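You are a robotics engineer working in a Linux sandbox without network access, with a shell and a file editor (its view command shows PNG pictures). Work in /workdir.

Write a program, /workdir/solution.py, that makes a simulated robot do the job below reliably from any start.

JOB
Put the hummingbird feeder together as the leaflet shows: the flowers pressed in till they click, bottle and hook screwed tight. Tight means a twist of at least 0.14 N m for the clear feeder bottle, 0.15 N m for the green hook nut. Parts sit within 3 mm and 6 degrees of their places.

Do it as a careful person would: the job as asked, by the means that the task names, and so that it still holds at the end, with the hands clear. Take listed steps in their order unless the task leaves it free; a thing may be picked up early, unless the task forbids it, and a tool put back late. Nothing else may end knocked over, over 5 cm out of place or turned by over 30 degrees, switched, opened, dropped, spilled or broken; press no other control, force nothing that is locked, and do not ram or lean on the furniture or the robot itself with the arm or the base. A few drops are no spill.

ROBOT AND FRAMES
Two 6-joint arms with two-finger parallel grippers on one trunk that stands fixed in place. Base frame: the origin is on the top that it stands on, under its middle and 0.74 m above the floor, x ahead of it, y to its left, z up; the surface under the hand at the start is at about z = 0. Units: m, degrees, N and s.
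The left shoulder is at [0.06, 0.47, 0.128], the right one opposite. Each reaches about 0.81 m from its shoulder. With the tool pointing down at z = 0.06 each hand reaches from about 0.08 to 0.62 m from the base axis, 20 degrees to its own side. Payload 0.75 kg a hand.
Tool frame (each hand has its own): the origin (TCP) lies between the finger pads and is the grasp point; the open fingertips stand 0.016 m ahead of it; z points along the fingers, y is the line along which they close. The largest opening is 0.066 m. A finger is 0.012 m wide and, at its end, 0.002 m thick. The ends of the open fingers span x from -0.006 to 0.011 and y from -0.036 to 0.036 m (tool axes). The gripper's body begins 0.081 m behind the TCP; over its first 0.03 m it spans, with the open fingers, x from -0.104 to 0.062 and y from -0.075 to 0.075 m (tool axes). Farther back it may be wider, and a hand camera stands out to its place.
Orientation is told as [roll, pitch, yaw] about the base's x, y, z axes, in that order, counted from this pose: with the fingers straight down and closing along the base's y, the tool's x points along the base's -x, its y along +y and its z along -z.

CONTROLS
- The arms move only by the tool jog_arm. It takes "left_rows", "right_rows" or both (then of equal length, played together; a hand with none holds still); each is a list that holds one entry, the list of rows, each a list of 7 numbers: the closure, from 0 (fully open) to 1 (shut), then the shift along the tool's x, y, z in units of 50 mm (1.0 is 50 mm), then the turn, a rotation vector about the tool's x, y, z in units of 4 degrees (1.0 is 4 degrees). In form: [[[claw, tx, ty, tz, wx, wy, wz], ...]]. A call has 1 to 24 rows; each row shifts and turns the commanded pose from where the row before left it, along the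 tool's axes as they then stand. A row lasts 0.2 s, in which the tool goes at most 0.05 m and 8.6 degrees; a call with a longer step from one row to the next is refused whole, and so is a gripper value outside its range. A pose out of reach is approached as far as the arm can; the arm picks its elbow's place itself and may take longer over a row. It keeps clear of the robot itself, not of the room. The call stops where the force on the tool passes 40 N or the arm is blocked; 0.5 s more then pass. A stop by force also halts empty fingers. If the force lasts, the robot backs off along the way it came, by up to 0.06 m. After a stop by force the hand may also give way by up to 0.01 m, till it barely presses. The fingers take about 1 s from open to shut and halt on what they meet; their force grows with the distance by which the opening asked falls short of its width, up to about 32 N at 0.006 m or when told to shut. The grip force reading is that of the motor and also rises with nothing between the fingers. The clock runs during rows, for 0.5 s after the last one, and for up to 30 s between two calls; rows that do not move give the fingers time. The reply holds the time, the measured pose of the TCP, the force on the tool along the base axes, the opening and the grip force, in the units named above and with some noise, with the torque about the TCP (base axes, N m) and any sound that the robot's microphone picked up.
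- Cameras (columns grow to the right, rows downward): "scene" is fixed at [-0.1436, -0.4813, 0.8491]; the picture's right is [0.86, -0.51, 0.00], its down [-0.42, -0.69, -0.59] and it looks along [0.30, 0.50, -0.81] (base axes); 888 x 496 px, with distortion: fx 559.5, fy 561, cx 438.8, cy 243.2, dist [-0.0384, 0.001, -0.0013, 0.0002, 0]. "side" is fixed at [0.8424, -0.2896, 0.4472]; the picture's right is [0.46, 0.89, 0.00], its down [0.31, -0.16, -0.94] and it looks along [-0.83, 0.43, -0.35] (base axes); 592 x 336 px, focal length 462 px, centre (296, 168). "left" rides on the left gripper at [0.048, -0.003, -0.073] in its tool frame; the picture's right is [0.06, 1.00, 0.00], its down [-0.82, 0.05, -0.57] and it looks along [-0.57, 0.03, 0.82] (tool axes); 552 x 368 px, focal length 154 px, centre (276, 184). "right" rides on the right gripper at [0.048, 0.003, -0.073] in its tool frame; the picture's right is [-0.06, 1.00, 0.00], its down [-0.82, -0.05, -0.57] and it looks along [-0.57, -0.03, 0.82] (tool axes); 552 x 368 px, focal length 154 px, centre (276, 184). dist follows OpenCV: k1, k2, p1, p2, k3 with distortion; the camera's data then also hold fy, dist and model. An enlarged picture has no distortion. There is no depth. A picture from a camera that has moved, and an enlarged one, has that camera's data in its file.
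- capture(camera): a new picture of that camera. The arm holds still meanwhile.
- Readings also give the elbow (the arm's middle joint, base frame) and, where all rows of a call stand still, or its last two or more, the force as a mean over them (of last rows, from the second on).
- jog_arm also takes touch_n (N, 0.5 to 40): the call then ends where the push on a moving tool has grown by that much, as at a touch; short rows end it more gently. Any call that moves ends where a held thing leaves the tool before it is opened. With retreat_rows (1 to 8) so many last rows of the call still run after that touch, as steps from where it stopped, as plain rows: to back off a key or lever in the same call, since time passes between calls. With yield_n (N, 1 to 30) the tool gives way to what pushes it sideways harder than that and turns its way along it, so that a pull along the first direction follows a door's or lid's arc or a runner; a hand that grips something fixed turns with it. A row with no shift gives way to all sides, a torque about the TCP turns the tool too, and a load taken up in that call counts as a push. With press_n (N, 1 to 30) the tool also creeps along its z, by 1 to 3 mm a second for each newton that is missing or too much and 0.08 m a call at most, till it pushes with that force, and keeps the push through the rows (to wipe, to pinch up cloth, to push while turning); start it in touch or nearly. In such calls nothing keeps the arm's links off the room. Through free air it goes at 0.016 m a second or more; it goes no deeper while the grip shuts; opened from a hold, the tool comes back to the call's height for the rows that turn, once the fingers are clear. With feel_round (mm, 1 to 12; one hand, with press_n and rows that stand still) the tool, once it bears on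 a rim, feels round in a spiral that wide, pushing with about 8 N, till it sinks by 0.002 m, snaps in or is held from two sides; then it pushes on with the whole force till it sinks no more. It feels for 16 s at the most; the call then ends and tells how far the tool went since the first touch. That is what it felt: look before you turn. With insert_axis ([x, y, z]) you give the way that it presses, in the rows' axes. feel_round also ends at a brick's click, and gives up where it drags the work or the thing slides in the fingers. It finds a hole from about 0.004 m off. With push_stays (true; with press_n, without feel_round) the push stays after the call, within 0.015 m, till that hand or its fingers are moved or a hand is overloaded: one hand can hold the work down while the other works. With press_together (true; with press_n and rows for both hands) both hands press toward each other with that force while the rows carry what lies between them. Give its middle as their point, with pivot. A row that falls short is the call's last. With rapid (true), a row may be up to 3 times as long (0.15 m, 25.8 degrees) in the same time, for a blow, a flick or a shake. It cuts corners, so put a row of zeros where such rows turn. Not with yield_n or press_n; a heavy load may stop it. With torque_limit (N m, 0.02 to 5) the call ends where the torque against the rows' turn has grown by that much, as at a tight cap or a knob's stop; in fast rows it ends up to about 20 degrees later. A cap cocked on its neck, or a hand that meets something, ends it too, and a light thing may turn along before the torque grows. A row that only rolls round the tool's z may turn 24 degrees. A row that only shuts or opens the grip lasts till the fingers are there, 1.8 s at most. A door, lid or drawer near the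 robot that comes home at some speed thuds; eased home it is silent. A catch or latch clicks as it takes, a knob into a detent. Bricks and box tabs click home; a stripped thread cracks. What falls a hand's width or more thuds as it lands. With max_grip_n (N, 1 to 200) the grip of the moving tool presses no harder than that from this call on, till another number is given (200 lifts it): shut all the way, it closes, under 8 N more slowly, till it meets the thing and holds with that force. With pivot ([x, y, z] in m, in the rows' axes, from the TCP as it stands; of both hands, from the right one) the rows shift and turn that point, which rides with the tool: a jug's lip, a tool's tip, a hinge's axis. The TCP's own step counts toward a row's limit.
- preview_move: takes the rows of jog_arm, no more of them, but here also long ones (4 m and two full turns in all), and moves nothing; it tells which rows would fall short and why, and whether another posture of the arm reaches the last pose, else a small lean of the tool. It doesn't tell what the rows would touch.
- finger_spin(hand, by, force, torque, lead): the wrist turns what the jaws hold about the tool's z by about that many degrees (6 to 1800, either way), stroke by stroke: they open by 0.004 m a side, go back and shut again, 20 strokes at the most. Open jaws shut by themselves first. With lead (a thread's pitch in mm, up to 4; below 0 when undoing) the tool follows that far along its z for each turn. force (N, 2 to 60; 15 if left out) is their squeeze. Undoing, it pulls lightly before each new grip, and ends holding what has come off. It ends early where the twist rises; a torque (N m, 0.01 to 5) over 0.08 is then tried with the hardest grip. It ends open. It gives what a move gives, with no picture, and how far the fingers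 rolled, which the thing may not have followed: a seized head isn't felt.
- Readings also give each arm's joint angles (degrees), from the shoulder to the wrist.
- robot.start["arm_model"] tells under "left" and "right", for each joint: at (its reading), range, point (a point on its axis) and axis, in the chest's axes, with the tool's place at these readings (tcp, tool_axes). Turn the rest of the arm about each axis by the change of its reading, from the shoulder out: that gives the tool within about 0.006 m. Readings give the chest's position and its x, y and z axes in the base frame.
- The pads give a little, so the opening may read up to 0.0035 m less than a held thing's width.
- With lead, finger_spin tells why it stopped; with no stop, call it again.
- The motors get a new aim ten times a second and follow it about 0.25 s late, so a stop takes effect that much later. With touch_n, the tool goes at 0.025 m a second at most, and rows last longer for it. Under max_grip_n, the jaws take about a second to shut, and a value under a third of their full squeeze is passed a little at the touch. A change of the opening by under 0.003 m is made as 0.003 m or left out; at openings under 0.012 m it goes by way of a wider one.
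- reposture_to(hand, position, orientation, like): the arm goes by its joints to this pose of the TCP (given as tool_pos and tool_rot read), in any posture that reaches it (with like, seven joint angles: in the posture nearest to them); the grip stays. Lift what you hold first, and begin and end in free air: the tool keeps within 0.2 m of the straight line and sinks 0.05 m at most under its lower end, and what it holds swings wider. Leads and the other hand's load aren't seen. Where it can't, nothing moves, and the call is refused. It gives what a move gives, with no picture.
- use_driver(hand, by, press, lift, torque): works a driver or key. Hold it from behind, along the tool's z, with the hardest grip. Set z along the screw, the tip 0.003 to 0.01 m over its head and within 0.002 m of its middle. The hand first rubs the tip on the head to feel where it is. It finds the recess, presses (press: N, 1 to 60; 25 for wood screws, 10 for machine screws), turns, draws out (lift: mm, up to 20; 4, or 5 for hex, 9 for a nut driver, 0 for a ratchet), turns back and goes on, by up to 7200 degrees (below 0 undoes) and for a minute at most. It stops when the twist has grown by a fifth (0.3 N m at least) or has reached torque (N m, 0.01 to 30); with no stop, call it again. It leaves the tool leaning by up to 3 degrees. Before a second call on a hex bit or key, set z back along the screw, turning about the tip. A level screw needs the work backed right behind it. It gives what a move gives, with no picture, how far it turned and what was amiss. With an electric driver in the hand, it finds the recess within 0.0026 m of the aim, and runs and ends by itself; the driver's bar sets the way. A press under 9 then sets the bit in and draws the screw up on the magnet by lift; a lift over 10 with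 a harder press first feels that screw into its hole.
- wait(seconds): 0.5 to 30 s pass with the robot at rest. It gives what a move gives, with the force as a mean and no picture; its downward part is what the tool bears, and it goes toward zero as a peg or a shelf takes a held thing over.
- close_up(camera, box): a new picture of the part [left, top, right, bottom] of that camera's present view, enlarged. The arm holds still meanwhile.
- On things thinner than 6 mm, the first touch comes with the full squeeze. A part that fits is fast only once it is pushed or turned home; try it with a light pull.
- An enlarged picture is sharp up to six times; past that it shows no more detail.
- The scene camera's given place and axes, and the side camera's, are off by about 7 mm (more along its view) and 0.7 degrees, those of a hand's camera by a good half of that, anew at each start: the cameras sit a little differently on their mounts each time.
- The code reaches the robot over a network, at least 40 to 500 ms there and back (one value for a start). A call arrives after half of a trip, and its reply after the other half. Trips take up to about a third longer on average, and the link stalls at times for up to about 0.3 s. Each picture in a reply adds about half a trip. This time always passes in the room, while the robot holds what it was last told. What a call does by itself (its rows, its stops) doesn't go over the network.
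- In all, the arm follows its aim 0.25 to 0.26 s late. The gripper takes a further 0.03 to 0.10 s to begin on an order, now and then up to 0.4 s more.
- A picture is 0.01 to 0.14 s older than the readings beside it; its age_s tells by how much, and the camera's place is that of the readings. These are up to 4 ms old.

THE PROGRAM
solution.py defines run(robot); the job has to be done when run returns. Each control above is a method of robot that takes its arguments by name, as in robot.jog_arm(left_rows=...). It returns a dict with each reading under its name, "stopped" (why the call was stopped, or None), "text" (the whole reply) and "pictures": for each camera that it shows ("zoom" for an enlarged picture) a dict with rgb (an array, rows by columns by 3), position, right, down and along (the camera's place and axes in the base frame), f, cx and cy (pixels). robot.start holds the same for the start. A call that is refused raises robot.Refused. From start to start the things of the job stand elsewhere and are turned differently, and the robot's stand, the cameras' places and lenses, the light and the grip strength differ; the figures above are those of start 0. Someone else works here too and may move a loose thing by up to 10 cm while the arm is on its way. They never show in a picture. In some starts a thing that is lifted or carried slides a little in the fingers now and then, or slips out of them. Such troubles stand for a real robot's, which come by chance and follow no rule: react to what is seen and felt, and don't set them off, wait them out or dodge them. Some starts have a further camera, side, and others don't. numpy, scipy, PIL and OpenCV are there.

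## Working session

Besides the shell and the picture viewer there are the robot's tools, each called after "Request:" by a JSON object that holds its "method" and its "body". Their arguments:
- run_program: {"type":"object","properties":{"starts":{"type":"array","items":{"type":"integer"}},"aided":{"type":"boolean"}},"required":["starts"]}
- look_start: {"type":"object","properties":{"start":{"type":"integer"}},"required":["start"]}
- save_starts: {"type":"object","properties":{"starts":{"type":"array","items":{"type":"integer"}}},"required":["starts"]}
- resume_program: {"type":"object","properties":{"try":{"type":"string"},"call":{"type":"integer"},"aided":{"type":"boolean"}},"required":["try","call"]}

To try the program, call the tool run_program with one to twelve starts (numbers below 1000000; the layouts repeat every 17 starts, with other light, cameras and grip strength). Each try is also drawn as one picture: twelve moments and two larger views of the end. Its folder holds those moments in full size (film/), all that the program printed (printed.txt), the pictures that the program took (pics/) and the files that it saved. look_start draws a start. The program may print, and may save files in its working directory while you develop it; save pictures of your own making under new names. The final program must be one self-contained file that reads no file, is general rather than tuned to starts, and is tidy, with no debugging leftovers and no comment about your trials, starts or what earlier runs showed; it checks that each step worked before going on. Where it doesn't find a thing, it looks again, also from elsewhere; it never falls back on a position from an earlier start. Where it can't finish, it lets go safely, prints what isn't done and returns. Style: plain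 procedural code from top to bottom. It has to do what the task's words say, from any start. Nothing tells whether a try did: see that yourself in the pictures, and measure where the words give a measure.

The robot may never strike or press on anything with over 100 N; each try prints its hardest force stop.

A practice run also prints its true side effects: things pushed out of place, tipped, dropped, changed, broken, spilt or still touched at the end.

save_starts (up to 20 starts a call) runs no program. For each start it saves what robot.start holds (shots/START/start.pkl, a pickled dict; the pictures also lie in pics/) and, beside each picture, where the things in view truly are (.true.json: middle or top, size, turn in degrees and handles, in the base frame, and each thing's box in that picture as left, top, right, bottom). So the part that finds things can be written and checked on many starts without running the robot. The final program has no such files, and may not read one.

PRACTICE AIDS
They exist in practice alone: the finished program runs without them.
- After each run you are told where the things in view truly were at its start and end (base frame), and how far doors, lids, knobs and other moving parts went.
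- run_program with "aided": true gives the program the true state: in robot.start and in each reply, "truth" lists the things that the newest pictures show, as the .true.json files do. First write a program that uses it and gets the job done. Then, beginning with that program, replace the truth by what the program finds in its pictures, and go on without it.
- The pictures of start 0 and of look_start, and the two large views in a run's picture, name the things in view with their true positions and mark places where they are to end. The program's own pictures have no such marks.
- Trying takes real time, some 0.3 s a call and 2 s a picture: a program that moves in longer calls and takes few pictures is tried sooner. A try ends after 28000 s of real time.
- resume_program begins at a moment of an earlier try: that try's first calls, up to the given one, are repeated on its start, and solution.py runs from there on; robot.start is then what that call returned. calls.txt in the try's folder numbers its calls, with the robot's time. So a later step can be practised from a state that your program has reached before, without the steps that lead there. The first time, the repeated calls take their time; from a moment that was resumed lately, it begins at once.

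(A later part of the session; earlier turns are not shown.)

```bash
cd /workdir; cat src/70_steps.py
```

```text
# ---------------------------------------------------------------- the leaflet's steps

RING_SEAT, FLOWER_DEPTH, BOTTLE_SEAT, ROOF_SEAT, NUT_SEAT = 6 * MM, 8 * MM, 27.7 * MM, 141.7 * MM, 175.5 * MM
COLLAR_TOP, STUD_TIP = 40 * MM, 187.7 * MM


def note_loose(cell, arm):
    """Note that the held part is on the feeder now, and where, so that it is not lifted again."""
    cell["loose"] = inverse(cell["at"]["dish"]) @ held_parts(arm)[0][1]


def see_loose(cell, arm, shape):
    """Look at the part that was let go on the feeder. Returns its pose in the dish's frame."""
    cell["loose"] = inspect(cell, arm, shape, upright(cell["loose"]))
    if cell["loose"] is None:
        cell["at"][shape["name"]] = pose(cell["at"]["dish"][:3, 3])
        raise Trouble(f"the {shape['name']} is not on the feeder")
    return cell["loose"]


def confirm(cell, arm, shape, position):
    """Count the part that was let go on the feeder as fitted, if it is seen to sit at that position."""
    found = see_loose(cell, arm, shape)
    if size(found[:3, 3] - position) > 2.2 * MM or tilt_of(found) > 4.5:
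        if shape is RING:
            cell["at"]["ring"], cell["loose"] = cell["at"]["dish"] @ found, None
        raise Trouble(f"the {shape['name']} is not down in its place")
    add_to_feeder(cell, shape, pose(position, spin(yaw_of(found))))


def put_ring(cell):
    if cell["loose"] is None:
        holds = [(0.0, pose(bearing(a) * 0.079 + UP * MM, tilted(a + side, 0)) @ pose(-PAD))
                 for a in range(15, 360, 30) for side in (90, -90)]
        arm = fetch(cell, RING, holds)
        seat = carry_over(cell, arm, [(0.0, pose(UP * RING_SEAT, spin(90 * k))) for k in range(4)], 0.055)
        line_up(cell, arm, seat, [0.036, 0.024], 1.0 * MM)
        cell["loose"] = seat
        touch_down(arm, line_up(cell, arm, seat, [0.011, 0.004], 1.0 * MM)[2])
        ease_off(arm, true_pose(arm))
        let_go(arm, 0.014, 0.06)
    confirm(cell, cell["arms"][cell["working"]], RING, UP * RING_SEAT)


def press_till_click(arm, forces):
    """Press harder and harder till a click is heard."""
    stance = true_pose(arm)
    for force in forces:
        if "snap" not in arm["heard"]:
            bear_down(arm, stance, force, 1)
    ease_off(arm, stance)


def press_flower(cell, arm):
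    """Press the flower that stands in its socket home with the shut fingertips."""
    holds = [tip_hold(0.023, yaw, 0) for yaw in range(0, 360, 30)]
    where = upright(cell["at"]["dish"] @ cell["loose"])
    hold = holds[easiest(arm, [(0.0, where @ hold) for hold in holds], 0.0, obstacles(cell), 0.02)]
    travel(cell, arm, shifted(where @ hold, UP * 0.012), LOW)
    goal = upright(cell["at"]["dish"] @ see_loose(cell, arm, FLOWER)) @ hold
    set_opening(arm, 0.0)
    move(arm, goal, step=0.008)
    trim(arm, goal, PAD, 1.2 * MM, 2 * MM)
    touch_down(arm, 0.009)
    press_till_click(arm, (10, 15, 20, 24, 27, 30, 32, 32))
    rise(arm, 0.03)
    set_opening(arm, GRIPS["flower"][0])


def put_flower(cell):
    position = SOCKETS[len(cell["fitted"]) - 1] - UP * FLOWER_DEPTH
    if cell["loose"] is None:
        holds = [(0.12 * abs(lean), tip_hold(9.8 * MM, yaw, lean))
                 for yaw in range(18, 360, 36) for lean in (0, 10, -10, 20, -20)]
        arm = fetch(cell, FLOWER, holds)
        arm["heard"] = ""
        if len(cell["fitted"]) < 4:
            cell["at"]["flower"] = arm["taken_at"]
        seat = carry_over(cell, arm, [(0.0, pose(position, spin(yaw))) for yaw in range(0, 360, 15)], 0.03)
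        off = enter(cell, arm, seat, FLOWER_DEPTH, 0.8 * MM)
        note_loose(cell, arm)
        cell["loose"][:3, 3] = position
        touch_down(arm, off[2])
        press_till_click(arm, (9, 9, 14, 16))
        let_go(arm, 0.036, 0.03)
    arm = cell["arms"][cell["working"]]
    if "snap" not in arm["heard"] or see_loose(cell, arm, FLOWER)[2, 3] > position[2] + 2 * MM:
        arm["heard"] = ""
        press_flower(cell, arm)
    if "snap" not in arm["heard"]:
        press_flower(cell, arm)
    confirm(cell, arm, FLOWER, position)


def grip_loose(cell, shape, height):
    """Grip the part that is loose on the feeder along its axis. Returns the arm."""
    arm = cell["arms"][cell["working"]]
    if not arm["held"]:
        found = see_loose(cell, arm, shape)
        arm["held"] = (shape, inverse(true_pose(arm)) @ cell["at"]["dish"] @ found)
    regrip(arm, height)
    return arm


def put_bottle(cell):
    seat = pose(UP * BOTTLE_SEAT)
    if cell["loose"] is None:
        arm = fetch(cell, BOTTLE, BOTTLE_HOLDS)
        carry_over(cell, arm, [(0.0, seat @ pose(rotation=spin(yaw))) for yaw in range(0, 360, 15)], 0.035)
        off = enter(cell, arm, seat, COLLAR_TOP - BOTTLE_SEAT, 0.9 * MM)
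        note_loose(cell, arm)
        touch_down(arm, off[2] - 4 * MM)
        ease_off(arm, true_pose(arm))
    arm = grip_loose(cell, BOTTLE, BOTTLE_GRIP)
    check_both(cell, arm, seat)
    run_down(cell, arm, seat, BOTTLE_GRIP, 14)
    if roll_room(arm) < 70:
        regrip(arm, BOTTLE_GRIP, -180)
    if not tighten(arm, 18):
        raise Trouble("the bottle did not get tight")
    cell["loose"] = seat
    let_go(arm, FULL_OPENING, 0.08)
    confirm(cell, arm, BOTTLE, seat[:3, 3])


def stud_tip(cell, arm, drift=0.0):
    """Where the tip of the fitted bottle's stud is, as seen from here and put right by the drift of this view."""
    where = shifted(upright(cell["at"]["dish"]) @ pose(UP * BOTTLE_SEAT), -drift)
    view = look(arm, extent(BOTTLE, where, 0.012)[BOTTLE["edges"][::3, 2] > 0.08])
    found, share, slack = where, 0.0, (0.01, 0.01, 2 * MM, 0.4, 0.4, 1.0)
    for aside in [np.zeros(3)] + [bearing(angle) * radius for radius in (0.006, 0.012) for angle in range(0, 360, 45)]:
        if share < 0.68:
            again = fit(BOTTLE, shifted(where, aside), view, (5, 2.5, 1.5, 1), slack, held_parts(arm))
            found, share = max((found, share), again, key=lambda entry: entry[1])
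    if share < 0.55:
        raise Trouble("the bottle is no longer where it stood")
    return place(found, UP * (STUD_TIP - BOTTLE_SEAT)) + drift


def rehearse_roof(cell, arm):
    """The roof will hide the stud, so learn with the empty hand how a look from beside differs from one from above."""
    dish = upright(find(cell, cell["feeder"], arm))
    over = dish @ pose(UP * (STUD_TIP + 8 * MM))
    ways = [(yaw, lean) for yaw in range(0, 360, 20) for lean in (0, 12, 24, -12, -24, 36)]
    choices = [(0.1 * abs(lean), over @ tip_hold(22.5 * MM, yaw, lean)) for yaw, lean in ways]
    k = easiest(arm, choices, 0.04, obstacles(cell), 0.01)
    above, lean = choices[k][1], ways[k][1]
    choices = []
    for aside in [bearing(angle) * 0.11 for angle in range(0, 360, 30)]:
        view = {**arm["wide"], "camera": shifted(above, aside) @ arm["mount"]}
        seen = outline(BOTTLE, dish @ pose(UP * BOTTLE_SEAT), view, [(ROOF, shifted(over, aside))])
        near_trunk = max(0.0, 0.11 - size(over[:2, 3] + aside[:2])) / MM
        choices.append((near_trunk - 0.1 * np.sum(seen["points"][:, 2] > 0.1), shifted(above, aside)))
    beside = choices[easiest(arm, choices, 0.04, obstacles(cell))][1]
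    set_opening(arm, GRIPS["roof"][0])
    travel(cell, arm, shifted(above, -UP * 0.022), HIGH)
    follow_part(cell, arm, cell["feeder"])
    tip = stud_tip(cell, arm)
    move(arm, above)
    move(arm, beside)
    return {"lean": lean, "beside": beside, "offsets": arm["offsets"], "drift": tip - stud_tip(cell, arm)}


def lower_roof(cell):
    """Take the roof and let it down over the stud."""
    if holder(cell, "roof"):
        put_aside(cell, call_up(cell, holder(cell, "roof")))
    make_room(cell)
    arm = nearest_arm(cell, cell["at"]["roof"][:3, 3])
    rehearsal = rehearse_roof(cell, arm)
    find(cell, ROOF, arm)
    holds = [(0.0, tip_hold(22.5 * MM, yaw, rehearsal["lean"])) for yaw in range(0, 360, 20)]
    take(cell, call_up(cell, arm), ROOF, holds)
    arm["offsets"] = rehearsal["offsets"]
    travel(cell, arm, rehearsal["beside"], LOW)
    tip = stud_tip(cell, arm, rehearsal["drift"])
    cell["at"]["dish"], cell["seat"] = pose(tip - UP * STUD_TIP, spin(yaw_of(cell["at"]["dish"]))), pose(UP * ROOF_SEAT)
    for k, aside in enumerate([np.zeros(3)] + [bearing(120 * k + 60 * (k // 3)) * 1.7 * MM for k in range(6)]):
        check_held(arm)
        mouth = place(arm["held"][1], UP * 17 * MM)
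        straightened = swing(held_parts(arm)[0][1][:3, 2], UP) @ true_pose(arm)[:3, :3]
        goal = pose(tip + aside - arc_drift(arm, tip) + UP * 4 * MM, straightened) @ pose(-mouth)
        if k == 0:
            move(arm, shifted(goal, UP * 0.021))
            move(arm, goal, step=0.012)
        trim(arm, goal, mouth, 0.7 * MM, 1.6 * MM, tries=8)
        touch_down(arm, place(true_pose(arm), mouth)[2] - tip[2] + 7 * MM)
        if place(true_pose(arm), mouth)[2] < tip[2] - 4 * MM:
            break
        sink(arm, -6 * MM)
    else:
        raise Trouble("the roof did not go onto the stud")
    move(arm, shifted(true_pose(arm), UP * (ROOF_SEAT + 6 * MM - held_parts(arm)[0][1][2, 3])), step=0.004)
    touch_down(arm, held_parts(arm)[0][1][2, 3] - ROOF_SEAT + 2 * MM)
    ease_off(arm, true_pose(arm))
    cell["loose"] = cell["seat"]
    let_go(arm, GRIPS["roof"][0], 0.03)


def put_roof(cell):
    if cell["loose"] is None:
        lower_roof(cell)
    arm, where = cell["arms"][cell["working"]], cell["at"]["dish"] @ pose(UP * ROOF_SEAT)
    for _ in range(3):
        view = look(arm, extent(ROOF, where))
        found, share = fit(ROOF, where, view, (6, 3, 1.5, 1), (5 * MM, 5 * MM, 5 * MM, 4, 4, 1))
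        if share > GOOD_FIT["roof"] and abs(found[2, 3] - where[2, 3]) < 3 * MM and tilt_of(found) < 5:
            add_to_feeder(cell, ROOF, pose(UP * ROOF_SEAT))
            return
        rise(arm, 0.015)
    cell["at"]["roof"], cell["loose"] = pose(where[:3, 3] * [1, 1, 0]), None
    raise Trouble("the roof does not rest on the bottle")


def put_nut(cell):
    seat = pose(UP * NUT_SEAT)
    if cell["loose"] is None:
        arm = fetch(cell, NUT, axial_holds(NUT_GRIP, [a + b for a in (0, 180) for b in range(-45, 46, 15)]))
        carry_over(cell, arm, with_room_to_roll(cell, arm, NUT_SEAT), 0.025)
        off = enter(cell, arm, seat, STUD_TIP - NUT_SEAT, 0.8 * MM)
        note_loose(cell, arm)
        touch_down(arm, off[2] - 5 * MM)
    else:
        arm = grip_loose(cell, NUT, NUT_GRIP)
    run_down(cell, arm, seat, NUT_GRIP, 11)
    across = wrap(heading(true_pose(arm)[:3, 0]) - yaw_of(held_parts(arm)[0][1]), 180)
    regrip(arm, HOOK_GRIP, across - 180 * (roll_room(arm) - across < 90), 2 * MM)
    tight = tighten(arm, 24)
    note_loose(cell, arm)
    cell["loose"][:3, 3] = seat[:3, 3]
    let_go(arm, GRIPS["nut"][0], 0.02)
    if not tight:
        raise Trouble("the nut did not get tight")
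    confirm(cell, arm, NUT, seat[:3, 3])


# ---------------------------------------------------------------- the job

STEPS = ([("ring", put_ring)] + [("flower", put_flower)] * 4
         + [("bottle", put_bottle), ("roof", put_roof), ("nut", put_nut)])


def set_up(cell):
    """Get the arms out of the cameras' way, the outer one first, and learn how their own cameras sit and see."""
    for arm in sorted(cell["arms"].values(), key=lambda arm: -arm["read"][1, 3] * np.sign(arm["points"][1, 1])):
        move(arm, within_reach(arm, shifted(true_pose(arm), UP * max(0.0, 0.3 - arm["read"][2, 3]))), rest=0)
        park(cell, arm)
        arm["balance"] = balance_of(cell["robot"].capture(camera=arm["hand"])["pictures"][arm["hand"]])
        for degrees in (30, -60, 30):
            if find_mount(arm):
                break
            roll(arm, degrees, 8)
        else:
            print(f"The {arm['hand']} camera does not show its fingertips clearly.")


def survey(cell):
    """Find the parts, and how far forward and back they stand."""
    set_up(cell)
    pictures = fixed_pictures(cell)
    for shape in (DISH, RING, ROOF, FLOWER, NUT, BOTTLE):
        points = sightings(cell, shape, pictures)
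        if shape is BOTTLE and "flower" in cell["at"]:
            board = cell["at"]["flower"][:3, 3]
            points = [point for point in points if size(point - board) < 0.17] + [board]
        if points:
            cell["at"][shape["name"]] = pose(points[0])
    ends = [where[0, 3] + way * (breadth(cell, name) + 0.02) for name, where in cell["at"].items() for way in (-1, 1)]
    cell["span"] = (min(ends + [-0.05]), max(ends + [0.28]))
    for shape in (BOTTLE, RING, ROOF, NUT, DISH):
        if shape["name"] not in cell["at"] or shape["name"] in ("bottle", "nut", "dish"):
            find(cell, shape, cell["arms"].get(cell["working"]))
    cell["surveyed"] = True
    make_room(cell)


def get_clear(cell):
    """Draw the working hand back. It lets go of a part that is on the feeder already, and notes where one fell."""
    arm = cell["arms"].get(cell["working"])
    if not arm:
        return
    jog(arm, still(arm, 2))
    if arm["held"] and arm["width"] < arm["held_width"] - 3 * MM and cell["loose"] is None:
        shape, where = held_parts(arm)[0]
        if cell["seat"] is not None and size((cell["at"]["dish"] @ cell["seat"] - where)[:2, 3]) < 0.012:
            cell["loose"] = cell["seat"]
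        else:
            cell["at"][shape["name"]] = pose(where[:3, 3] * [1, 1, 0])
        let_go(arm, GRIPS[shape["name"]][0], 0.02)
    elif arm["held"] and cell["loose"] is not None:
        ease_off(arm, true_pose(arm))
        note_loose(cell, arm)
        let_go(arm, GRIPS[arm["held"][0]["name"]][0], GRIPS[arm["held"][0]["name"]][2])
    elif cell["loose"] is None:
        if not arm["held"]:
            set_opening(arm, max(arm["width"], 0.03))
        rise(arm, 0.04)
    cell["seat"] = None


def recover(cell, wanted):
    """After a failure: get clear, see where the feeder is, and put down any part but the wanted one."""
    get_clear(cell)
    if holder(cell, "dish"):
        put_down(cell, holder(cell, "dish"), holder(cell, "dish")["taken_at"][:3, 3] * [1, 1, 0])
    if cell["surveyed"] and cell["loose"] is None:
        arm = cell["arms"].get(cell["working"])
        find(cell, cell["feeder"], arm if arm and not arm["held"] else None)
    for arm in cell["arms"].values():
        if arm["held"] and arm["held"][0]["name"] != wanted:
            put_aside(cell, call_up(cell, arm))


def leave(cell):
    """Put down whatever a hand still holds, and take the hands away."""
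    if len(cell["fitted"]) < len(STEPS):
        get_clear(cell)
    for arm in cell["arms"].values():
        if arm["held"]:
            put_aside(cell, call_up(cell, arm))
    if cell["working"]:
        rise(cell["arms"][cell["working"]], 0.03)
        park(cell, cell["arms"][cell["working"]])


def succeeds(action, cell, *details):
    try:
        action(cell, *details)
        return True
    except (Trouble, cell["robot"].Refused) as trouble:
        print(f"Trouble: {trouble}.")
        return False


def assemble(cell):
    while len(cell["fitted"]) < len(STEPS) and cell["failures"] < 6:
        name, step = STEPS[len(cell["fitted"])] if cell["surveyed"] else (None, survey)
        worked = (cell["failures"] == 0 or succeeds(recover, cell, name)) and succeeds(step, cell)
        cell["failures"] = 0 if worked else cell["failures"] + 1
        for arm in cell["arms"].values():
            arm["leeway"] = 1.5 * cell["failures"]
    for _ in range(3):
        if succeeds(leave, cell):
            break
    left = [name for name, _ in STEPS[len(cell["fitted"]):]]
    print("Not fitted: " + ", ".join(left) + "." if left else "The feeder is put together.")


def run(robot):
    assemble({"robot": robot, "arms": {hand: new_arm(robot, hand) for hand in HANDS}, "working": None,
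              "surveyed": False, "at": {}, "span": (-0.5, 0.8), "bare": np.zeros(MAP.shape[:2], bool),
              "feeder": DISH, "fitted": [], "loose": None, "seat": None, "failures": 0})
```

```bash
cd /workdir; cat src/50_plan.py; cat tools/debug.py
```

```text
# ---------------------------------------------------------------- keeping clear

HIGH, LOW = 0.19, 0.045
ELBOW_ROOM_ASIDE, ELBOW_ROOM_BEHIND, WALL_DISTANCE = 0.05, 0.11, 0.09
PAD = np.array([3.4 * MM, 0.0, TIP])
TRUNK = [(0, 0, 0, 0.06, 0.05), (0, 0, 0, 0.11, 0.035)] + [
    (-0.305 * (z - 0.07), 0, z - 0.02, z + 0.02, 0.034) for z in np.arange(0.12, 0.6, 0.04)]
BULK = {"dish": [(0, 26, 58), (0, 40, 18)], "ring": [(0, 14, 59), (0, 7, 82)], "flower": [(0, 17, 14)],
        "bottle": [(0, 134, 26), (0, 160, 5)], "roof": [(0, 10, 61), (0, 20, 40), (0, 34, 11)],
        "nut": [(0, 19, 13), (0, 52, 13)]}


def hand_balls(width):
    """Balls that cover the hand, in the tool's frame: middle, radius and the room that each should have."""
    half = width / MM / 2
    finger = [(0.5, half + 1, 15, 1.5, 2), (6.5, half + 1, 15, 1.5, 2), (2, half + 3, 4, 6, 3),
              (1, half + 7, -10, 11, 5), (0, half + 12, -28, 16, 8), (0, half + 22, -52, 21, 10)]
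    rail = [(x, y, -97, 17, 14) for x in (-14, 14) for y in (20, 59)]
    body = [(50, 0, -76, 17, 14), (42, 0, -105, 20, 14), (-55, 0, -125, 30, 16), (-78, 0, -125, 32, 16),
            (0, 0, -140, 38, 16), (0, 0, -200, 48, 16)]
    half_hand = np.array(finger + rail, float)
    return np.vstack([half_hand, half_hand * [1, -1, 1, 1, 1], body]) * MM


def obstacles(cell, but=None):
    """What stands about, as upright cylinders: x, y, foot, top, radius and the number of the thing (0 for the trunk).

    The leaflet may stand anywhere before or behind the span of the parts, and leans away from them.
    There may be a wall outside each shoulder.
    """
    things = [TRUNK]
    for arm in cell["arms"].values():
        x, y, _ = arm["points"][1]
        things.append([(x, y, 0, 0.03, 0.1), (x, y, 0, 0.17, 0.06)])
        things.append([(x, y + np.sign(y) * (5 + WALL_DISTANCE), 0, 1, 5)])
    for end, way in zip(cell["span"], (-1, 1)):
        things.append([(end + way * (5 + 0.45 * z), 0, z, z + 0.03, 5) for z in np.arange(0, 0.25, 0.03)])
    standing = [(SHAPES[name], where) for name, where in cell["at"].items() if name != but]
    if "dish" in cell["at"] and but != "dish":
        standing += [(shape, cell["at"]["dish"] @ seat) for shape, seat in cell["fitted"]]
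    for shape, where in standing:
        x, y, z = where[:3, 3]
        things.append([(x, y, z + low * MM, z + high * MM, radius * MM) for low, high, radius in BULK[shape["name"]]])
    return np.array([(*row, number) for number, rows in enumerate(things) for row in rows], float)


def lacking(balls, tool, cylinders):
    """By how far each ball lacks its room from each cylinder and, in the last column, from the top."""
    middles = place(tool, balls[:, :3])
    sideways = np.linalg.norm(middles[:, None, :2] - cylinders[:, :2], axis=-1) - cylinders[:, 4]
    lengthways = np.maximum(cylinders[:, 2] - middles[:, 2:], middles[:, 2:] - cylinders[:, 3])
    gap = np.hypot(np.maximum(sideways, 0), np.maximum(lengthways, 0)) + np.minimum(np.maximum(sideways, lengthways), 0)
    needed = balls[:, 3:4] + balls[:, 4:5]
    return np.maximum(np.c_[needed - gap, needed * (balls[:, 3:4] >= 0.01) - middles[:, 2:]], 0)


def crowding(balls, tool, cylinders):
    return float(lacking(balls, tool, cylinders).max())


def overhang(arm, joints):
    """By how much the elbow stands out too far behind or on the arm's own side, where there may be a wall."""
    upper_arm = arm["points"][2] - arm["points"][1]
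    for k in (1, 0):
        upper_arm = turn(arm["axes"][k] * (joints[k] - arm["zero"][k])) @ upper_arm
    ahead, aside = upper_arm[0], upper_arm[1] * np.sign(arm["points"][1, 1])
    return max(0.0, np.hypot(aside, max(ahead, 0)) * (aside > 0) - ELBOW_ROOM_ASIDE, -ahead - ELBOW_ROOM_BEHIND)


def joint_room(arm, joints):
    return np.degrees(np.minimum(joints - arm["limits"][:, 0], arm["limits"][:, 1] - joints))


def posture(arm, goal):
    """Joint angles for a true pose of the tool, and how hard the pose is on the arm (0 for easy)."""
    wrist = place(goal, (0, 0, -0.2)) - arm["points"][1]
    joints = np.radians([0.0, 10.0, 90.0, 0.0, 80.0, 0.0])
    facing = heading(chain(arm, joints)[0][:3, 3] - arm["points"][1])
    joints[0] = np.radians(wrap(heading(wrist) - facing)) * arm["axes"][0, 2]
    tool, jacobian = chain(arm, joints)
    rolled = heading((tool[:3, :3].T @ swing(goal[:3, 2], tool[:3, 2]) @ goal[:3, :3])[:, 0])
    joints[5] = np.radians(rolled) * np.dot(jacobian[3:, 5], tool[:3, 2])
    joints = joints_for(arm, goal, joints) - arm["offsets"]
    joints[5] = wrap(joints[5], 2 * np.pi)
    strain = np.maximum([8, 8, 8, 8, 8, 12] - joint_room(arm, joints), 0).sum()
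    strain += 0.15 * max(0.0, 45 - np.degrees(joints[2]))
    return joints, strain + 500 * max(0.0, size(wrist) - arm["length"] + 0.004) + 2000 * overhang(arm, joints)


def easiest(arm, choices, width, cylinders, lift=0.0):
    """The index of the (cost, tool pose) choice with most room that the arm reaches well, also when lifted."""
    balls = hand_balls(width)
    costs = [cost + max(crowding(balls, shifted(tool, UP * up), cylinders) for up in {0.0, lift / 2, lift}) / MM
             + arm["leeway"] * np.random.random() for cost, tool in choices]
    best = (np.inf, 0)
    for k in np.argsort(costs):
        if costs[k] >= best[0]:
            break
        joints, strain = posture(arm, choices[k][1])
        if lift:
            strain = max(strain, posture(arm, shifted(choices[k][1], UP * lift))[1])
        best = min(best, (costs[k] + strain + 0.3 * abs(joints[5] - arm["joints"][5]), k))
    return best[1]


def within_reach(arm, goal):
    """The pose, lowered till the arm reaches it."""
    wrist = place(goal, (0, 0, -0.2)) - arm["points"][1]
    highest = np.sqrt(max((arm["length"] - 0.005) ** 2 - size(wrist[:2]) ** 2, 0.0))
    return shifted(goal, UP * min(0.0, highest - wrist[2]))


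def raised(arm, tool, height):
    """The pose lifted as far toward that height as the arm reaches, and moved out till the elbow has room."""
    away = unit(unit((place(tool, (0, 0, -0.2)) - arm["points"][1]) * [1, 1, 0]) + [0.5, 0, 0])
    for distance in np.arange(0, 0.16, 0.01):
        lifted = within_reach(arm, shifted(tool, UP * height + away * distance))
        if overhang(arm, posture(arm, lifted)[0]) == 0:
            break
    return lifted if lifted[2, 3] > tool[2, 3] else tool


def route(arm, stops, by_joints):
    """Joint angles along the way through these poses: slowly and straight to the first and to the last."""
    path = [arm["joints"]]
    for k, stop in enumerate(stops):
        across = 0 < k < len(stops) - 1
        if across and by_joints:
            change = posture(arm, stop)[0] - path[-1]
            count = int(np.degrees(max(np.abs(change[:3]).max() / 3.5, np.abs(change).max() / 6.5))) + 1
            path += [path[-1] + change * (n + 1) / count for n in range(count)]
        elif size(difference(true_pose(arm, path[-1]), stop)) > 2 * MM:
            path += straight_path(arm, stop, 0.035 if across else 0.02, path[-1])
    return path


def risk_of(arm, path, balls, cylinders):
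    """How much more room a path lacks on the way than at its ends, summed over the things and the parts of the arm."""
    lacks = np.array([lacking(balls, true_pose(arm, joints), cylinders) for joints in path])
    things, parts = np.r_[cylinders[:, 5], -1], np.digitize(balls[:, 3], (0.1 * MM, 16.5 * MM))
    courses = [lacks[:, parts == part][:, :, things == thing].max((1, 2)) * (2 if thing == 0 else 1)
               for thing in set(things) for part in set(parts)]
    courses.append([overhang(arm, joints) for joints in path])
    courses.append([max(0.0, 1 - joint_room(arm, joints).min()) * 2 * MM for joints in path])
    leaps = np.abs(np.diff(path, axis=0)).max(initial=0.0)
    return sum(max(lack) - max(lack[0], lack[-1]) for lack in courses) + 0.2 * max(0.0, leaps - 0.25)


def travel(cell, arm, goal, floor):
    """Go up, across and down to a pose in free air, with the hand and its load at least floor above the top."""
    balls, cylinders, best = hand_balls(arm["width"]), obstacles(cell), (np.inf, None)
    if arm["held"]:
        load = place(arm["held"][1], arm["held"][0]["edges"][::7, :3])
        balls = np.vstack([balls, np.c_[load, np.zeros(len(load)), np.full(len(load), 0.012)]])
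    balls[:, 4] += 0.008
    for detour, extra in [(d, e) for d in (0.0, 0.07, 0.14) for e in (0.0, 0.03, 0.06, 0.1, 0.14, 0.18)]:
        first, last = [raised(arm, tool, floor + extra - (place(tool, balls[:, :3])[:, 2] - balls[:, 3]).min())
                       for tool in (true_pose(arm), goal)]
        between = within_reach(arm, pose((first[:3, 3] + last[:3, 3]) / 2 + [detour, 0, 0], first[:3, :3]))
        for by_joints in (False, True):
            path = route(arm, [first] + [between] * (detour > 0) + [last, goal], by_joints)
            risk = risk_of(arm, path, balls, cylinders)
            if risk < best[0] - MM:
                best = (risk, path)
        if best[0] < MM:
            break
    if best[0] > 0.035:
        raise Trouble(f"the {arm['hand']} arm has no free way")
    if len(best[1]) > 1:
        follow(arm, best[1][1:])


def tilted(yaw, lean):
    """The tool's orientation at a yaw, its body leaning by so many degrees toward the side of its camera."""
    return spin(yaw) @ DOWNWARD @ turn([0.0, -np.radians(lean), 0.0])


def rise(arm, height):
    move(arm, within_reach(arm, shifted(true_pose(arm), UP * height)), step=0.012)


def park(cell, arm):
    side = np.sign(arm["points"][1, 1])
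    travel(cell, arm, pose((0.28, 0.41 * side, 0.28), tilted(-20 * side, 0)), HIGH)
    if cell["working"] == arm["hand"]:
        cell["working"] = None


def call_up(cell, arm):
    """Make this arm the working one; the other gets out of its way."""
    if cell["working"] not in (None, arm["hand"]):
        park(cell, cell["arms"][cell["working"]])
    cell["working"] = arm["hand"]
    return arm


def stretch(arm, point):
    """How far a point is from the arm's shoulder, seen from above."""
    return np.linalg.norm(np.asarray(point)[..., :2] - arm["points"][1, :2], axis=-1)


def nearest_arm(cell, point, or_busy=False):
    """The arm nearest to a point; unless told otherwise, one with an empty hand."""
    return min(cell["arms"].values(), key=lambda arm: stretch(arm, point) + bool(arm["held"] and not or_busy))


def holder(cell, name):
    return next((arm for arm in cell["arms"].values() if arm["held"] and arm["held"][0]["name"] == name), None)


# ======== DEV WRAPPER (not part of the final program)
import pickle as _pk, traceback as _tb, re as _re, sys as _sys
np.set_printoptions(precision=1, suppress=True, linewidth=200)
_S = {'n': 0, 'call': 0, 'views': [], 'fits': [], 'truth': {}, 'log': [], 't': 0.0}
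def _say(*a):
    _S['log'].append(f"[{_S['call']} {_S['t']:.0f}s] " + ' '.join(str(x) for x in a))
def _track(T):
    K = _S.setdefault('known', {})
    for t in T:
        c = np.array(t['centre']); old = K.setdefault(t['name'], [])
        if not any(size(c - o) < .006 for o in old):
            _say('   TRUTH', t['name'], c * 1e3, 'yaw', t.get('yaw'), 'tilt', t.get('tilt'))
            if 'flower' in t['name']: old.append(c)
            else: old[:] = [c]
class _Robot:
    def __init__(s, r): s._r = r; s.start = r.start; s.Refused = r.Refused
    def __getattr__(s, k):
        f = getattr(s._r, k)
        def g(**kw):
            r = f(**kw); _S['call'] += 1; _S['t'] = r.get('clock', _S['t'])
            if r.get('truth'): _S['truth'] = r['truth']; _track(r['truth'])
            opts = {a: b for a, b in kw.items() if not a.endswith('_rows') and a not in ('camera', 'box', 'insert_axis')}
            txt = r.get('text', '')
            extra = [l for l in txt.split('\n') if not _re.match(r'\s*(clock|left|right|chest)[ _:]', l) and l.strip()]
            if k not in ('capture', 'close_up') and (set(opts) - {'max_grip_n'} or r.get('stopped') or 'sound' in txt.lower() or 'heard' in txt.lower()):
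                h = kw.get('hand') or ('left' if 'left_rows' in kw else 'right')
                _say('  CALL', k, opts, 'stopped:', r.get('stopped'), 'F', r.get(h + '_ft_force'), 'M', r.get(h + '_moment'), 'w', r.get(h + '_width'), '|', ' / '.join(extra)[:400])
            for l in txt.split('\n'):
                if 'out of reach' in l: _say('  SHORT', l[:6], l[l.find(':'):][:150])
            _S['last'] = r
            return r
        return g
_look, _fit, _level, _check, _trim, _find_mount, _run = look, fit, level, check_both, trim, find_mount, run
def look(arm, around=None):
    v = _look(arm, around); _S['n'] += 1; v['n'] = _S['n']
    _S['views'].append(dict(n=_S['n'], call=_S['call'], hand=arm['hand'], pic=_S['last']['pictures'].get('zoom') or _S['last']['pictures'][arm['hand']], camera=v['camera'], balance=arm['balance'],
        hidden=np.packbits(v['hidden'] > .5), mount=arm['mount'], width=arm['width'], truth=_S['last'].get('truth'), fits=[], by=_sys._getframe(1).f_code.co_name))
    return v
def fit(shape, where, view, reaches, slack, others=(), prior=None, by_colour=False):
    w, sh = _fit(shape, where, view, reaches, slack, others, prior, by_colour)
    if 'n' in view and not by_colour and reaches[-1] <= 1:
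        _S['views'][view['n'] - 1]['fits'].append((shape['name'], where, w, sh, [(s['name'], t) for s, t in others], slack, {k: v for k, v in shape.items() if k != 'guide'} if shape['name'] == 'dish' else None))
        d = difference(where if prior is None else prior, w)
        _say(f"v{view['n']} fit {shape['name']} {sh:.2f} moved", d[:3] * 1e3, np.degrees(d[3:]), 'at', w[:3, 3] * 1e3, f'tilt {angle_between(w[:3,2],UP):.1f}')
    return w, sh
def level(arm, shape, where, height):
    w = _level(arm, shape, where, height)
    if w is where: _say('   GATED', shape['name'], where[:3, 3] * 1e3, f'tilt {tilt_of(where):.1f}')
    return w
def check_both(cell, arm, seat):
    off = _check(cell, arm, seat); _say('   OFF', off * 1e3, f"rel tilt {angle_between(held_parts(arm)[0][1][:3,2], cell['at']['dish'][:3,2]):.1f}", 'offsets', np.degrees(arm['offsets'])); return off
def trim(arm, goal, point=(0.0, 0.0, TIP), *a, **k):
    c = _S['call']; e0 = place(goal, point) - place(true_pose(arm), point); ok = _trim(arm, goal, point, *a, **k)
    _say('   trim', ok, _S['call'] - c, e0 * 1e3, '->', (place(goal, point) - place(true_pose(arm), point)) * 1e3); return ok
def find_mount(arm):
    ok = _find_mount(arm); _say('mount', arm['hand'], ok, difference(arm['given_mount'], arm['mount'])[:3] * 1e3); return ok
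_inspect = inspect
def inspect(cell, arm, shape, seat):
    f = _inspect(cell, arm, shape, seat); _say('   INSPECT', shape['name'], None if f is None else ((f[:3, 3] - seat[:3, 3]) * 1e3, round(angle_between(f[:3, 2], UP), 1))); return f
def _freeze(cell, name=None, args=()):
    c = {k: v for k, v in cell.items() if k not in ('robot', 'arms', 'feeder', 'fitted')}
    c['fitted'] = [(s['name'], t) for s, t in cell['fitted']]
    c['arms'] = {h: {k: ((v[0]['name'], v[1]) if k == 'held' and v else v) for k, v in a.items() if k != 'robot'} for h, a in cell['arms'].items()}
    c['side'] = 'side' in cell['robot'].start['pictures']
    c['_entry'] = (name, [('arm', x['hand']) if isinstance(x, dict) and 'hand' in x else ('shape', x['name']) if isinstance(x, dict) else ('v', x) for x in args])
    _pk.dump(c, open(f"ck_{_S['call']}.pkl", 'wb'))
def _thaw(robot, path):
    c = _pk.load(open(path, 'rb')); c['robot'] = robot; c.setdefault('surveyed', True); c.setdefault('failures', 0); c.setdefault('seat', None); [a.setdefault('leeway', 0.0) for a in c['arms'].values()]; c.setdefault('loose', None); c.setdefault('span', (-0.07, 0.31)); c.setdefault('working', 'right'); c.setdefault('bare', np.ones(MAP.shape[:2], bool)); f, c['fitted'], c['feeder'] = c['fitted'], [], DISH
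    robot.start = {**robot.start, 'pictures': {k: None for k in ('scene', 'side')[:1 + c['side']]}}
    for n, t in f: add_to_feeder(c, SHAPES[n], t)
    for a in c['arms'].values():
        a['robot'] = robot
        if a['held']: a['held'] = (SHAPES[a['held'][0]], a['held'][1])
    return c
def _named(name):
    f = globals()[name]
    def g(*a, **k):
        _say('==', name, *[x['name'] if 'name' in x else x.get('hand', '') for x in a if isinstance(x, dict)])
        if name.startswith('put_') and name not in ('put_down', 'put_aside'): _freeze(a[0])
        elif name in ('screw_nut',): _freeze(a[0], name, a[1:])
        try: return f(*a, **k)
        except Trouble as e: _say('!! TROUBLE in', name, e); raise
    globals()[name] = g
_follow = follow; _S['follow'] = []
def follow(arm, path, **o):
    q, p = arm['joints'], arm['play']; _S['aims'] = None; r = _follow(arm, path, **o)
    _S['follow'].append(dict(call=_S['call'], t=_S['t'], by=_sys._getframe(1).f_code.co_name, hand=arm['hand'], q=q, play=p, asked=path[-1] - q, cmd=_S['aims'][-1] - q - p, went=arm['joints'] - q, J=chain(arm, q)[1], F=arm['force']))
    if arm['force'][2] > 5: _say('   TOUCHED', _sys._getframe(1).f_code.co_name, _sys._getframe(3).f_code.co_name, arm['force'])
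    return r
_drive = drive
def drive(arm, aims, rest=2, **o):
    _S['aims'] = aims; return _drive(arm, aims, rest, **o)
_shift_aim, _roll = shift_aim, roll
def _f(v, n=2): return ' '.join(f'{x:.{n}f}' for x in v)
def _report(what, arm, p, q):
    tau = -chain(arm, arm['joints'])[1].T @ np.r_[arm['force'], arm['moment']]
    _say(f'   {what} went', _f((true_pose(arm)[:3, 3] - p[:3, 3]) * 1e3, 1), f'tilt {angle_between(true_pose(arm)[:3,2], p[:3,2]):.1f}', 'F', _f(arm['force'], 0), f"Mz {arm['moment'][2]:.2f} | play", _f(np.degrees(arm['play'])), '| tau', _f(tau), f"w {arm['width']*1e3:.1f}")
def shift_aim(arm, change):
    p = true_pose(arm); q = arm['joints']; r = _shift_aim(arm, change); _report('sink:' + _sys._getframe(1).f_code.co_name[:4], arm, p, q); return r
def roll(arm, degrees, pace, **o):
    p = true_pose(arm); q = arm['joints']; r = _roll(arm, degrees, pace, **o); _report(f'sink:ROLL {degrees:.0f}/{np.degrees(arm["joints"]-q)[5]:.0f} {"STOP" if r["stopped"] else ""}', arm, p, q); return r
for _n in list(globals()):
    if _n.startswith('put_') or _n in ('get_clear', 'find_to_take', 'stand_up', 'measure_fallen') or _n in ('find', 'take', 'carry_over', 'let_go', 'look_from_above', 'screw_nut', 'move_nut', 'move_feeder', 'recover', 'press_flower', 'tighten', 'regrip', 'rehearse_roof'): _named(_n)
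STEPS = [(n, globals()[f.__name__]) for n, f in STEPS]
_measure_held = measure_held
def measure_held(arm, view, *a):
    h = arm['held'][1]; ok = _measure_held(arm, view, *a); d = difference(h, arm['held'][1])
    if not ok or size(d[:3]) > 2.5 * MM or size(d[3:] - h[:3, 2] * (d[3:] @ h[:3, 2])) > .06: _say('   SLIDE', arm['held'][0]['name'], ok, d[:3] * 1e3, np.degrees(d[3:]), f"w {arm['width']*1e3:.1f}", _sys._getframe(2).f_code.co_name)
    return ok
def run(robot):
    try:
        if '_RESUME' in globals():
            _S['call'] = int(_re.findall(r'ck_(\d+)', _RESUME)[0]); cell = _thaw(_Robot(robot), _RESUME); name, args = cell.pop('_entry', (None, ()))
            if name: globals()[name](cell, *[cell['arms'][x] if k == 'arm' else SHAPES[x] if k == 'shape' else x for k, x in args])
            assemble(cell)
        else: _run(_Robot(robot))
    except SystemExit: pass
    except Exception: _say(_tb.format_exc()); print(_tb.format_exc()[-600:])
    finally:
        open('log.txt', 'w').write('\n'.join(_S['log']) + '\n'); _pk.dump(_S['views'], open('views.pkl', 'wb')); _pk.dump(_S['follow'], open('follow.pkl', 'wb'))
        print('calls', _S['call'], 'views', _S['n'], 'clock', _S['t'])
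```

```bash
cd /workdir; awk -F'[][ ]' '$2>=262 && $2<=316' runs/035_start114/log.txt | cut -c1-200 | head -120
```

```text
[266 346s]    trim False 4 [ 0.2 -0.3 -3. ] -> [-0.8  1.6 -2.7]
[267 346s] v91 fit bottle 0.89 moved [-0.1 -0.  -0. ] [-0.1  0.   1.2] at [   8.1 -225.3    6.6] tilt 0.3
[271 351s]    trim False 4 [-0.7  1.4 -3.2] -> [ 0.6 -0.3 -2.9]
[274 355s]    TRUTH clear feeder bottle [  10. -229.  107.] yaw -118.0 tilt 1
[275 355s] v92 fit bottle 0.85 moved [ 0.1 -0.  -0.2] [-0.2  0.1  0.1] at [   9.4 -226.9   27.5] tilt 0.6
[275 355s] == carry_over  right
[276 359s]    TRUTH clear feeder bottle [147.  16. 139.] yaw -149.0 tilt 2
[277 359s] v93 fit bottle 0.83 moved [ 0.1  2.8 -5.8] [ 1.4 -0.1  0. ] at [142.7  21.8  58.1] tilt 1.5
[277 359s]    SLIDE bottle True [2.  2.5 5.5] [-1.3  0.2  0.3] w 49.0 check_both
[277 359s] v93 fit dish 0.87 moved [ 0.5 -1.6 -1. ] [-0.1  0.3  0. ] at [143.6  16.5  -1. ] tilt 0.3
[277 359s]    OFF [-1.1  5.2 31.3] rel tilt 1.6 offsets [ 0.   0.1  0.7  2.3 -1.2 -2.3]
[278 361s]    TRUTH clear feeder bottle [148.  15. 115.] yaw -150.0 tilt 1
[280 363s]    TRUTH red feeder dish [148.  12.  30.] yaw -59.0 tilt 0
[280 363s]    TRUTH green perch ring [148.  12.  22.] yaw -60.0 tilt 0
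[280 363s]    TRUTH clear feeder bottle [148.  13. 124.] yaw -149.0 tilt 0
[285 369s]    trim True 7 [0.4 0.6 9. ] -> [0.1 0.6 0.1]
[286 369s] v94 fit bottle 0.79 moved [-0.3  0.2 -0.1] [0.1 0.2 0.1] at [145.2  17.2  43.2] tilt 0.2
[286 369s] v94 fit dish 0.92 moved [0.4 0.2 9.4] [-0.   0.2  0. ] at [145.6  17.1   9.4] tilt 0.2
[286 369s]    GATED dish [145.6  17.1   9.4] tilt 0.2
[286 369s]    OFF [-0.7 -0.9  6.2] rel tilt 0.3 offsets [ 0.   0.1  0.7  2.3 -1.2 -2.3]
[287 371s]    TRUTH red feeder dish [148.  13.  37.] yaw -59.0 tilt 0
[287 371s]    TRUTH green perch ring [148.  12.  29.] yaw -60.0 tilt 0
[287 371s]    TRUTH yellow feeder flower [137. -26.  53.] yaw -144.0 tilt 0
[287 371s]    TRUTH yellow feeder flower [157.  50.  53.] yaw -126.0 tilt 0
[287 371s]    TRUTH clear feeder bottle [148.  13. 131.] yaw -149.0 tilt 0
[288 372s]    TRUTH red feeder dish [150.  17.  43.] yaw -60.0 tilt 1
[288 372s]    TRUTH green perch ring [150.  16.  35.] yaw -61.0 tilt 1
[288 372s]    TRUTH yellow feeder flower [139. -22.  58.] yaw -144.0 tilt 1
[288 372s]    TRUTH yellow feeder flower [159.  54.  59.] yaw -127.0 tilt 1
[288 372s]    TRUTH yellow feeder flower [111.  26.  59.] yaw -129.0 tilt 1
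[288 372s]    TRUTH clear feeder bottle [150.  16. 137.] yaw -150.0 tilt 1
[290 375s]    TRUTH red feeder dish [150.  11.  37.] yaw -60.0 tilt 1
[290 375s]    TRUTH green perch ring [150.  10.  30.] yaw -61.0 tilt 1
[290 375s]    TRUTH yellow feeder flower [187.   1.  53.] yaw -128.0 tilt 1
[290 375s]    TRUTH clear feeder bottle [150.  12. 131.] yaw -150.0 tilt 1
[292 377s]    TRUTH red feeder dish [149.  16.  41.] yaw -59.0 tilt 1
[292 377s]    TRUTH green perch ring [149.  15.  34.] yaw -60.0 tilt 1
[294 380s]    trim False 7 [1.2 1.6 1.9] -> [1.1 1.1 0.4]
[295 380s] v95 fit bottle 0.79 moved [-0.  0. -0.] [0.  0.  0.1] at [144.7  17.1  52.4] tilt 0.6
[295 380s] v95 fit dish 0.91 moved [-0.8 -0.1  9.1] [-0.1  0.6 -0. ] at [144.8  17.   18.5] tilt 0.8
[295 380s]    GATED dish [144.8  17.   18.5] tilt 0.8
[295 380s]    OFF [-0.7 -0.8  6.3] rel tilt 0.3 offsets [ 0.   0.1  0.7  2.3 -1.2 -2.3]
[296 381s]    TRUTH clear feeder bottle [151.  14. 140.] yaw -149.0 tilt 1
[297 382s]    TRUTH red feeder dish [148.  16.  49.] yaw -60.0 tilt 1
[297 382s]    TRUTH green perch ring [148.  15.  41.] yaw -61.0 tilt 1
[297 382s]    TRUTH yellow feeder flower [110.  25.  65.] yaw -129.0 tilt 1
[298 384s]    TRUTH yellow feeder flower [158.  52.  65.] yaw -127.0 tilt 1
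[298 384s]    trim True 2 [-1.5  1.2  2.4] -> [-0.3 -0.3 -1. ]
[299 384s] v96 fit bottle 0.80 moved [0. 0. 0.] [ 0. -0.  0.] at [145.6  18.1  63. ] tilt 1.0
[299 384s] v96 fit dish 0.90 moved [ 0.7  1.1 10.7] [0.2 0.4 0. ] at [145.5  18.1  29.2] tilt 1.2
[299 384s]    GATED dish [145.5  18.1  29.2] tilt 1.2
[299 384s]    OFF [-0.6 -0.8  6.2] rel tilt 0.3 offsets [ 0.   0.1  0.7  2.3 -1.2 -2.3]
[300 385s]    TRUTH red feeder dish [148.  14.  60.] yaw -60.0 tilt 2
[300 385s]    TRUTH green perch ring [148.  13.  52.] yaw -60.0 tilt 2
[300 385s]    TRUTH yellow feeder flower [138. -25.  76.] yaw -144.0 tilt 2
[300 385s]    TRUTH yellow feeder flower [158.  51.  75.] yaw -126.0 tilt 2
[300 385s]    TRUTH yellow feeder flower [185.   3.  74.] yaw -128.0 tilt 2
[300 385s]    TRUTH yellow feeder flower [110.  23.  76.] yaw -129.0 tilt 2
[300 385s]    TRUTH clear feeder bottle [150.  13. 154.] yaw -150.0 tilt 2
[302 388s]    trim True 2 [ 0.8  1.6 -0.9] -> [-0.1  0.2  0.6]
[303 388s] v97 fit bottle 0.80 moved [ 0. -0. -0.] [-0.  -0.   0.1] at [146.6  18.5  72.1] tilt 1.2
[303 388s] v97 fit dish 0.91 moved [0.8 0.5 9. ] [0.1 0.2 0. ] at [146.3  18.6  38.2] tilt 1.5
[303 388s]    GATED dish [146.3  18.6  38.2] tilt 1.5
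[303 388s]    OFF [-0.6 -0.8  6.2] rel tilt 0.3 offsets [ 0.   0.1  0.7  2.3 -1.2 -2.3]
[304 388s] v98 fit bottle 0.78 moved [0. 0. 0.] [ 0.  -0.   0.1] at [146.6  18.5  72.1] tilt 1.2
[304 388s] v98 fit dish 0.91 moved [-0.   0.   0.1] [ 0. -0.  0.] at [146.3  18.6  38.3] tilt 1.4
[304 388s]    GATED dish [146.3  18.6  38.3] tilt 1.4
[304 388s]    OFF [-0.4  0.   6.1] rel tilt 0.3 offsets [ 0.   0.1  0.7  2.3 -1.2 -2.3]
[305 390s]    sink:sink went -0.2 0.4 -0.9 tilt 0.1 F -0 -0 -1 Mz 0.01 | play -0.12 1.17 -0.19 0.09 0.17 0.05 | tau -0.05 -0.45 -0.29 -0.05 -0.03 0.02 w 49.0
[306 391s]    TRUTH yellow feeder flower [138. -23.  70.] yaw -144.0 tilt 1
[306 391s]    sink:sink went -0.2 0.7 -3.2 tilt 0.4 F 0 -2 -2 Mz -0.04 | play -0.12 0.87 -0.07 0.01 0.10 0.04 | tau 0.23 -0.64 -0.76 0.00 -0.39 -0.04 w 49.0
[307 393s]    sink:ease went -0.2 -1.3 1.7 tilt 0.2 F -0 -0 -2 Mz -0.06 | play 0.01 0.12 0.13 -0.02 -0.43 0.07 | tau 0.02 -1.07 -0.69 -0.14 -0.11 -0.04 w 49.0
[307 393s] == regrip right
[308 394s]    TRUTH red feeder dish [142.  14.  20.] yaw -60.0 tilt 0
[308 394s]    TRUTH green perch ring [142.  15.  12.] yaw -58.0 tilt 0
[308 394s]    TRUTH yellow feeder flower [131. -24.  36.] yaw -145.0 tilt 0
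[308 394s]    TRUTH yellow feeder flower [179.   3.  36.] yaw -129.0 tilt 0
[308 394s]    TRUTH clear feeder bottle [142.  14. 114.] yaw -150.0 tilt 0
[310 400s]    sink:ROLL -261/-261  went -0.4 -0.6 0.6 tilt 0.3 F -0 0 -1 Mz -0.01 | play -0.07 -0.56 -0.03 -0.04 0.03 -0.10 | tau -0.04 -0.70 -0.40 0.01 0.04 -0.01 w 65.9
[311 401s]    trim True 1 [-0.5  1.2 -3.6] -> [ 0.7 -1.   0.8]
[312 403s]    TRUTH red feeder dish [142.   5.  21.] yaw -53.0 tilt 1
[312 403s]    TRUTH green perch ring [143.   6.  14.] yaw -51.0 tilt 1
[312 403s]    TRUTH yellow feeder flower [136. -34.  37.] yaw -138.0 tilt 1
[312 403s]    TRUTH yellow feeder flower [148.  43.  37.] yaw -120.0 tilt 1
[312 403s]    TRUTH yellow feeder flower [104.  10.  38.] yaw -123.0 tilt 1
[312 403s]    TRUTH clear feeder bottle [144.   6. 115.] yaw -140.0 tilt 1
[312 403s]   CALL jog_arm {} stopped: stopped in row 1 (right hand): the held thing left the tool; the commanded pose is now the measured one F [-1.1, -1.5, -1.3] M [0.08, -0.01, -0.01] w 0.0014 | sto
[313 403s] v99 fit bottle 0.23 moved [-2.5 -3.3  0.3] [-1.5  1.4  0.1] at [143.2  13.5  70.2] tilt 3.3
[313 403s] v99 fit bottle 0.36 moved [-1.6 -0.3  0.3] [-0.3  0.9 -0.3] at [140.2   7.1  64.5] tilt 6.2
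[313 403s]    SLIDE bottle False [0. 0. 0.] [0. 0. 0.] w 1.4 check_both
[314 403s] v100 fit bottle 0.27 moved [-2.1 -3.7  0.7] [-2.   0.9  0.2] at [143.6  13.   70.5] tilt 3.3
[314 403s] v100 fit bottle 0.29 moved [ 0.7 -1.   0. ] [-0.5 -0.4  0.1] at [142.9   7.7  67.4] tilt 5.2
[314 403s]    SLIDE bottle False [0. 0. 0.] [0. 0. 0.] w 1.4 check_both
[315 403s] v101 fit bottle 0.20 moved [-1.9 -3.2  0.6] [-1.8  0.7  0.2] at [143.8  13.5  70.4] tilt 3.0
[315 403s] v101 fit bottle 0.34 moved [-0.6 -1.1  1. ] [-0.9  0.3 -0.3] at [141.2   6.9  64.6] tilt 6.0
[315 403s] v101 fit bottle 0.57 moved [-0.2  0.5  0. ] [ 0.2 -0.  -0. ] at [136.   -1.6  72. ] tilt 13.9
[315 403s] v101 fit bottle 0.19 moved [-0.3 -0.3  0.6] [-0.6  0.5  0.3] at [148.6  38.5  72.2] tilt 13.7
[315 403s] v101 fit bottle 0.37 moved [ 0.2 -0.3  0. ] [ 0.   0.1 -0. ] at [143.    5.   57.7] tilt 5.3
[315 403s] v101 fit bottle 0.59 moved [ 0.8 -1.   0.2] [-0.6 -0.5  0.2] at [138.7  -6.5  58.5] tilt 14.1
[315 403s] v101 fit bottle 0.22 moved [ 2.2  1.  -0.1] [ 0.7 -1.1 -0.3] at [160.   40.   57.7] tilt 13.5
[315 403s] v101 fit bottle 0.40 moved [ 0.2 -0.3 -1.5] [ 0.  -0.4  0. ] at [141.6   8.3  41.6] tilt 3.3
[315 403s] v101 fit bottle 0.49 moved [-1.2 -1.  -0.9] [-0.6  0.4 -0.1] at [134.4  -8.4  48.1] tilt 16.1
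[315 403s] v101 fit bottle 0.22 moved [-0.8  0.1 -2.4] [-0.1  0.2  0.2] at [153.1  36.7  45.9] tilt 9.7
[315 403s] v101 fit bottle 0.39 moved [-0.  -0.2 -0.3] [-0.2 -0.   0. ] at [140.    6.5  34.9] tilt 5.3
[315 403s] v101 fit bottle 0.54 moved [-1.3 -2.3  1. ] [-0.9  0.6 -0.1] at [134.2  -8.2  43.4] tilt 15.3
[315 403s] v101 fit bottle 0.23 moved [-0.3 -1.3 -1. ] [-0.4  0.1  0.1] at [154.4  36.2  35.6] tilt 11.4
[315 403s]    SLIDE bottle True [-24.2   2.6  11. ] [ -2.6 -13.1  -0.8] w 1.4 check_both
[315 403s] v99 fit dish 0.43 moved [-0.8 -3.5 -2.1] [-0.6  0.1 -0.7] at [145.5  15.2  36.2] tilt 1.5
[315 403s] v99 fit dish 0.33 moved [-7.6  6.  -2.4] [ 0.1 -0.5 -0.3] at [138.7  24.6  35.9] tilt 0.6
[315 403s] v99 fit dish 0.86 moved [-0.2 -1.9  0.1] [0.1 0.4 1.3] at [141.2   8.7   0.1] tilt 0.4
[316 403s] v102 fit dish 0.31 moved [-0.3 -3.3 -3.7] [-0.3  1.  -0.3] at [146.   15.3  34.5] tilt 2.4
[316 403s] v102 fit dish 0.32 moved [-4.6  8.5  1.5] [-0.4  0.2  0.2] at [141.7  27.2  39.8] tilt 0.4
[316 403s] v102 fit dish 0.84 moved [ 0.2  1.1 -0.4] [0.2 0.2 0. ] at [141.6   8.7  -0.4] tilt 0.3
[316 403s] !! TROUBLE in put_bottle the dish is no longer where it stood
[316 403s] == recover 
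[316 403s] == get_clear 
```

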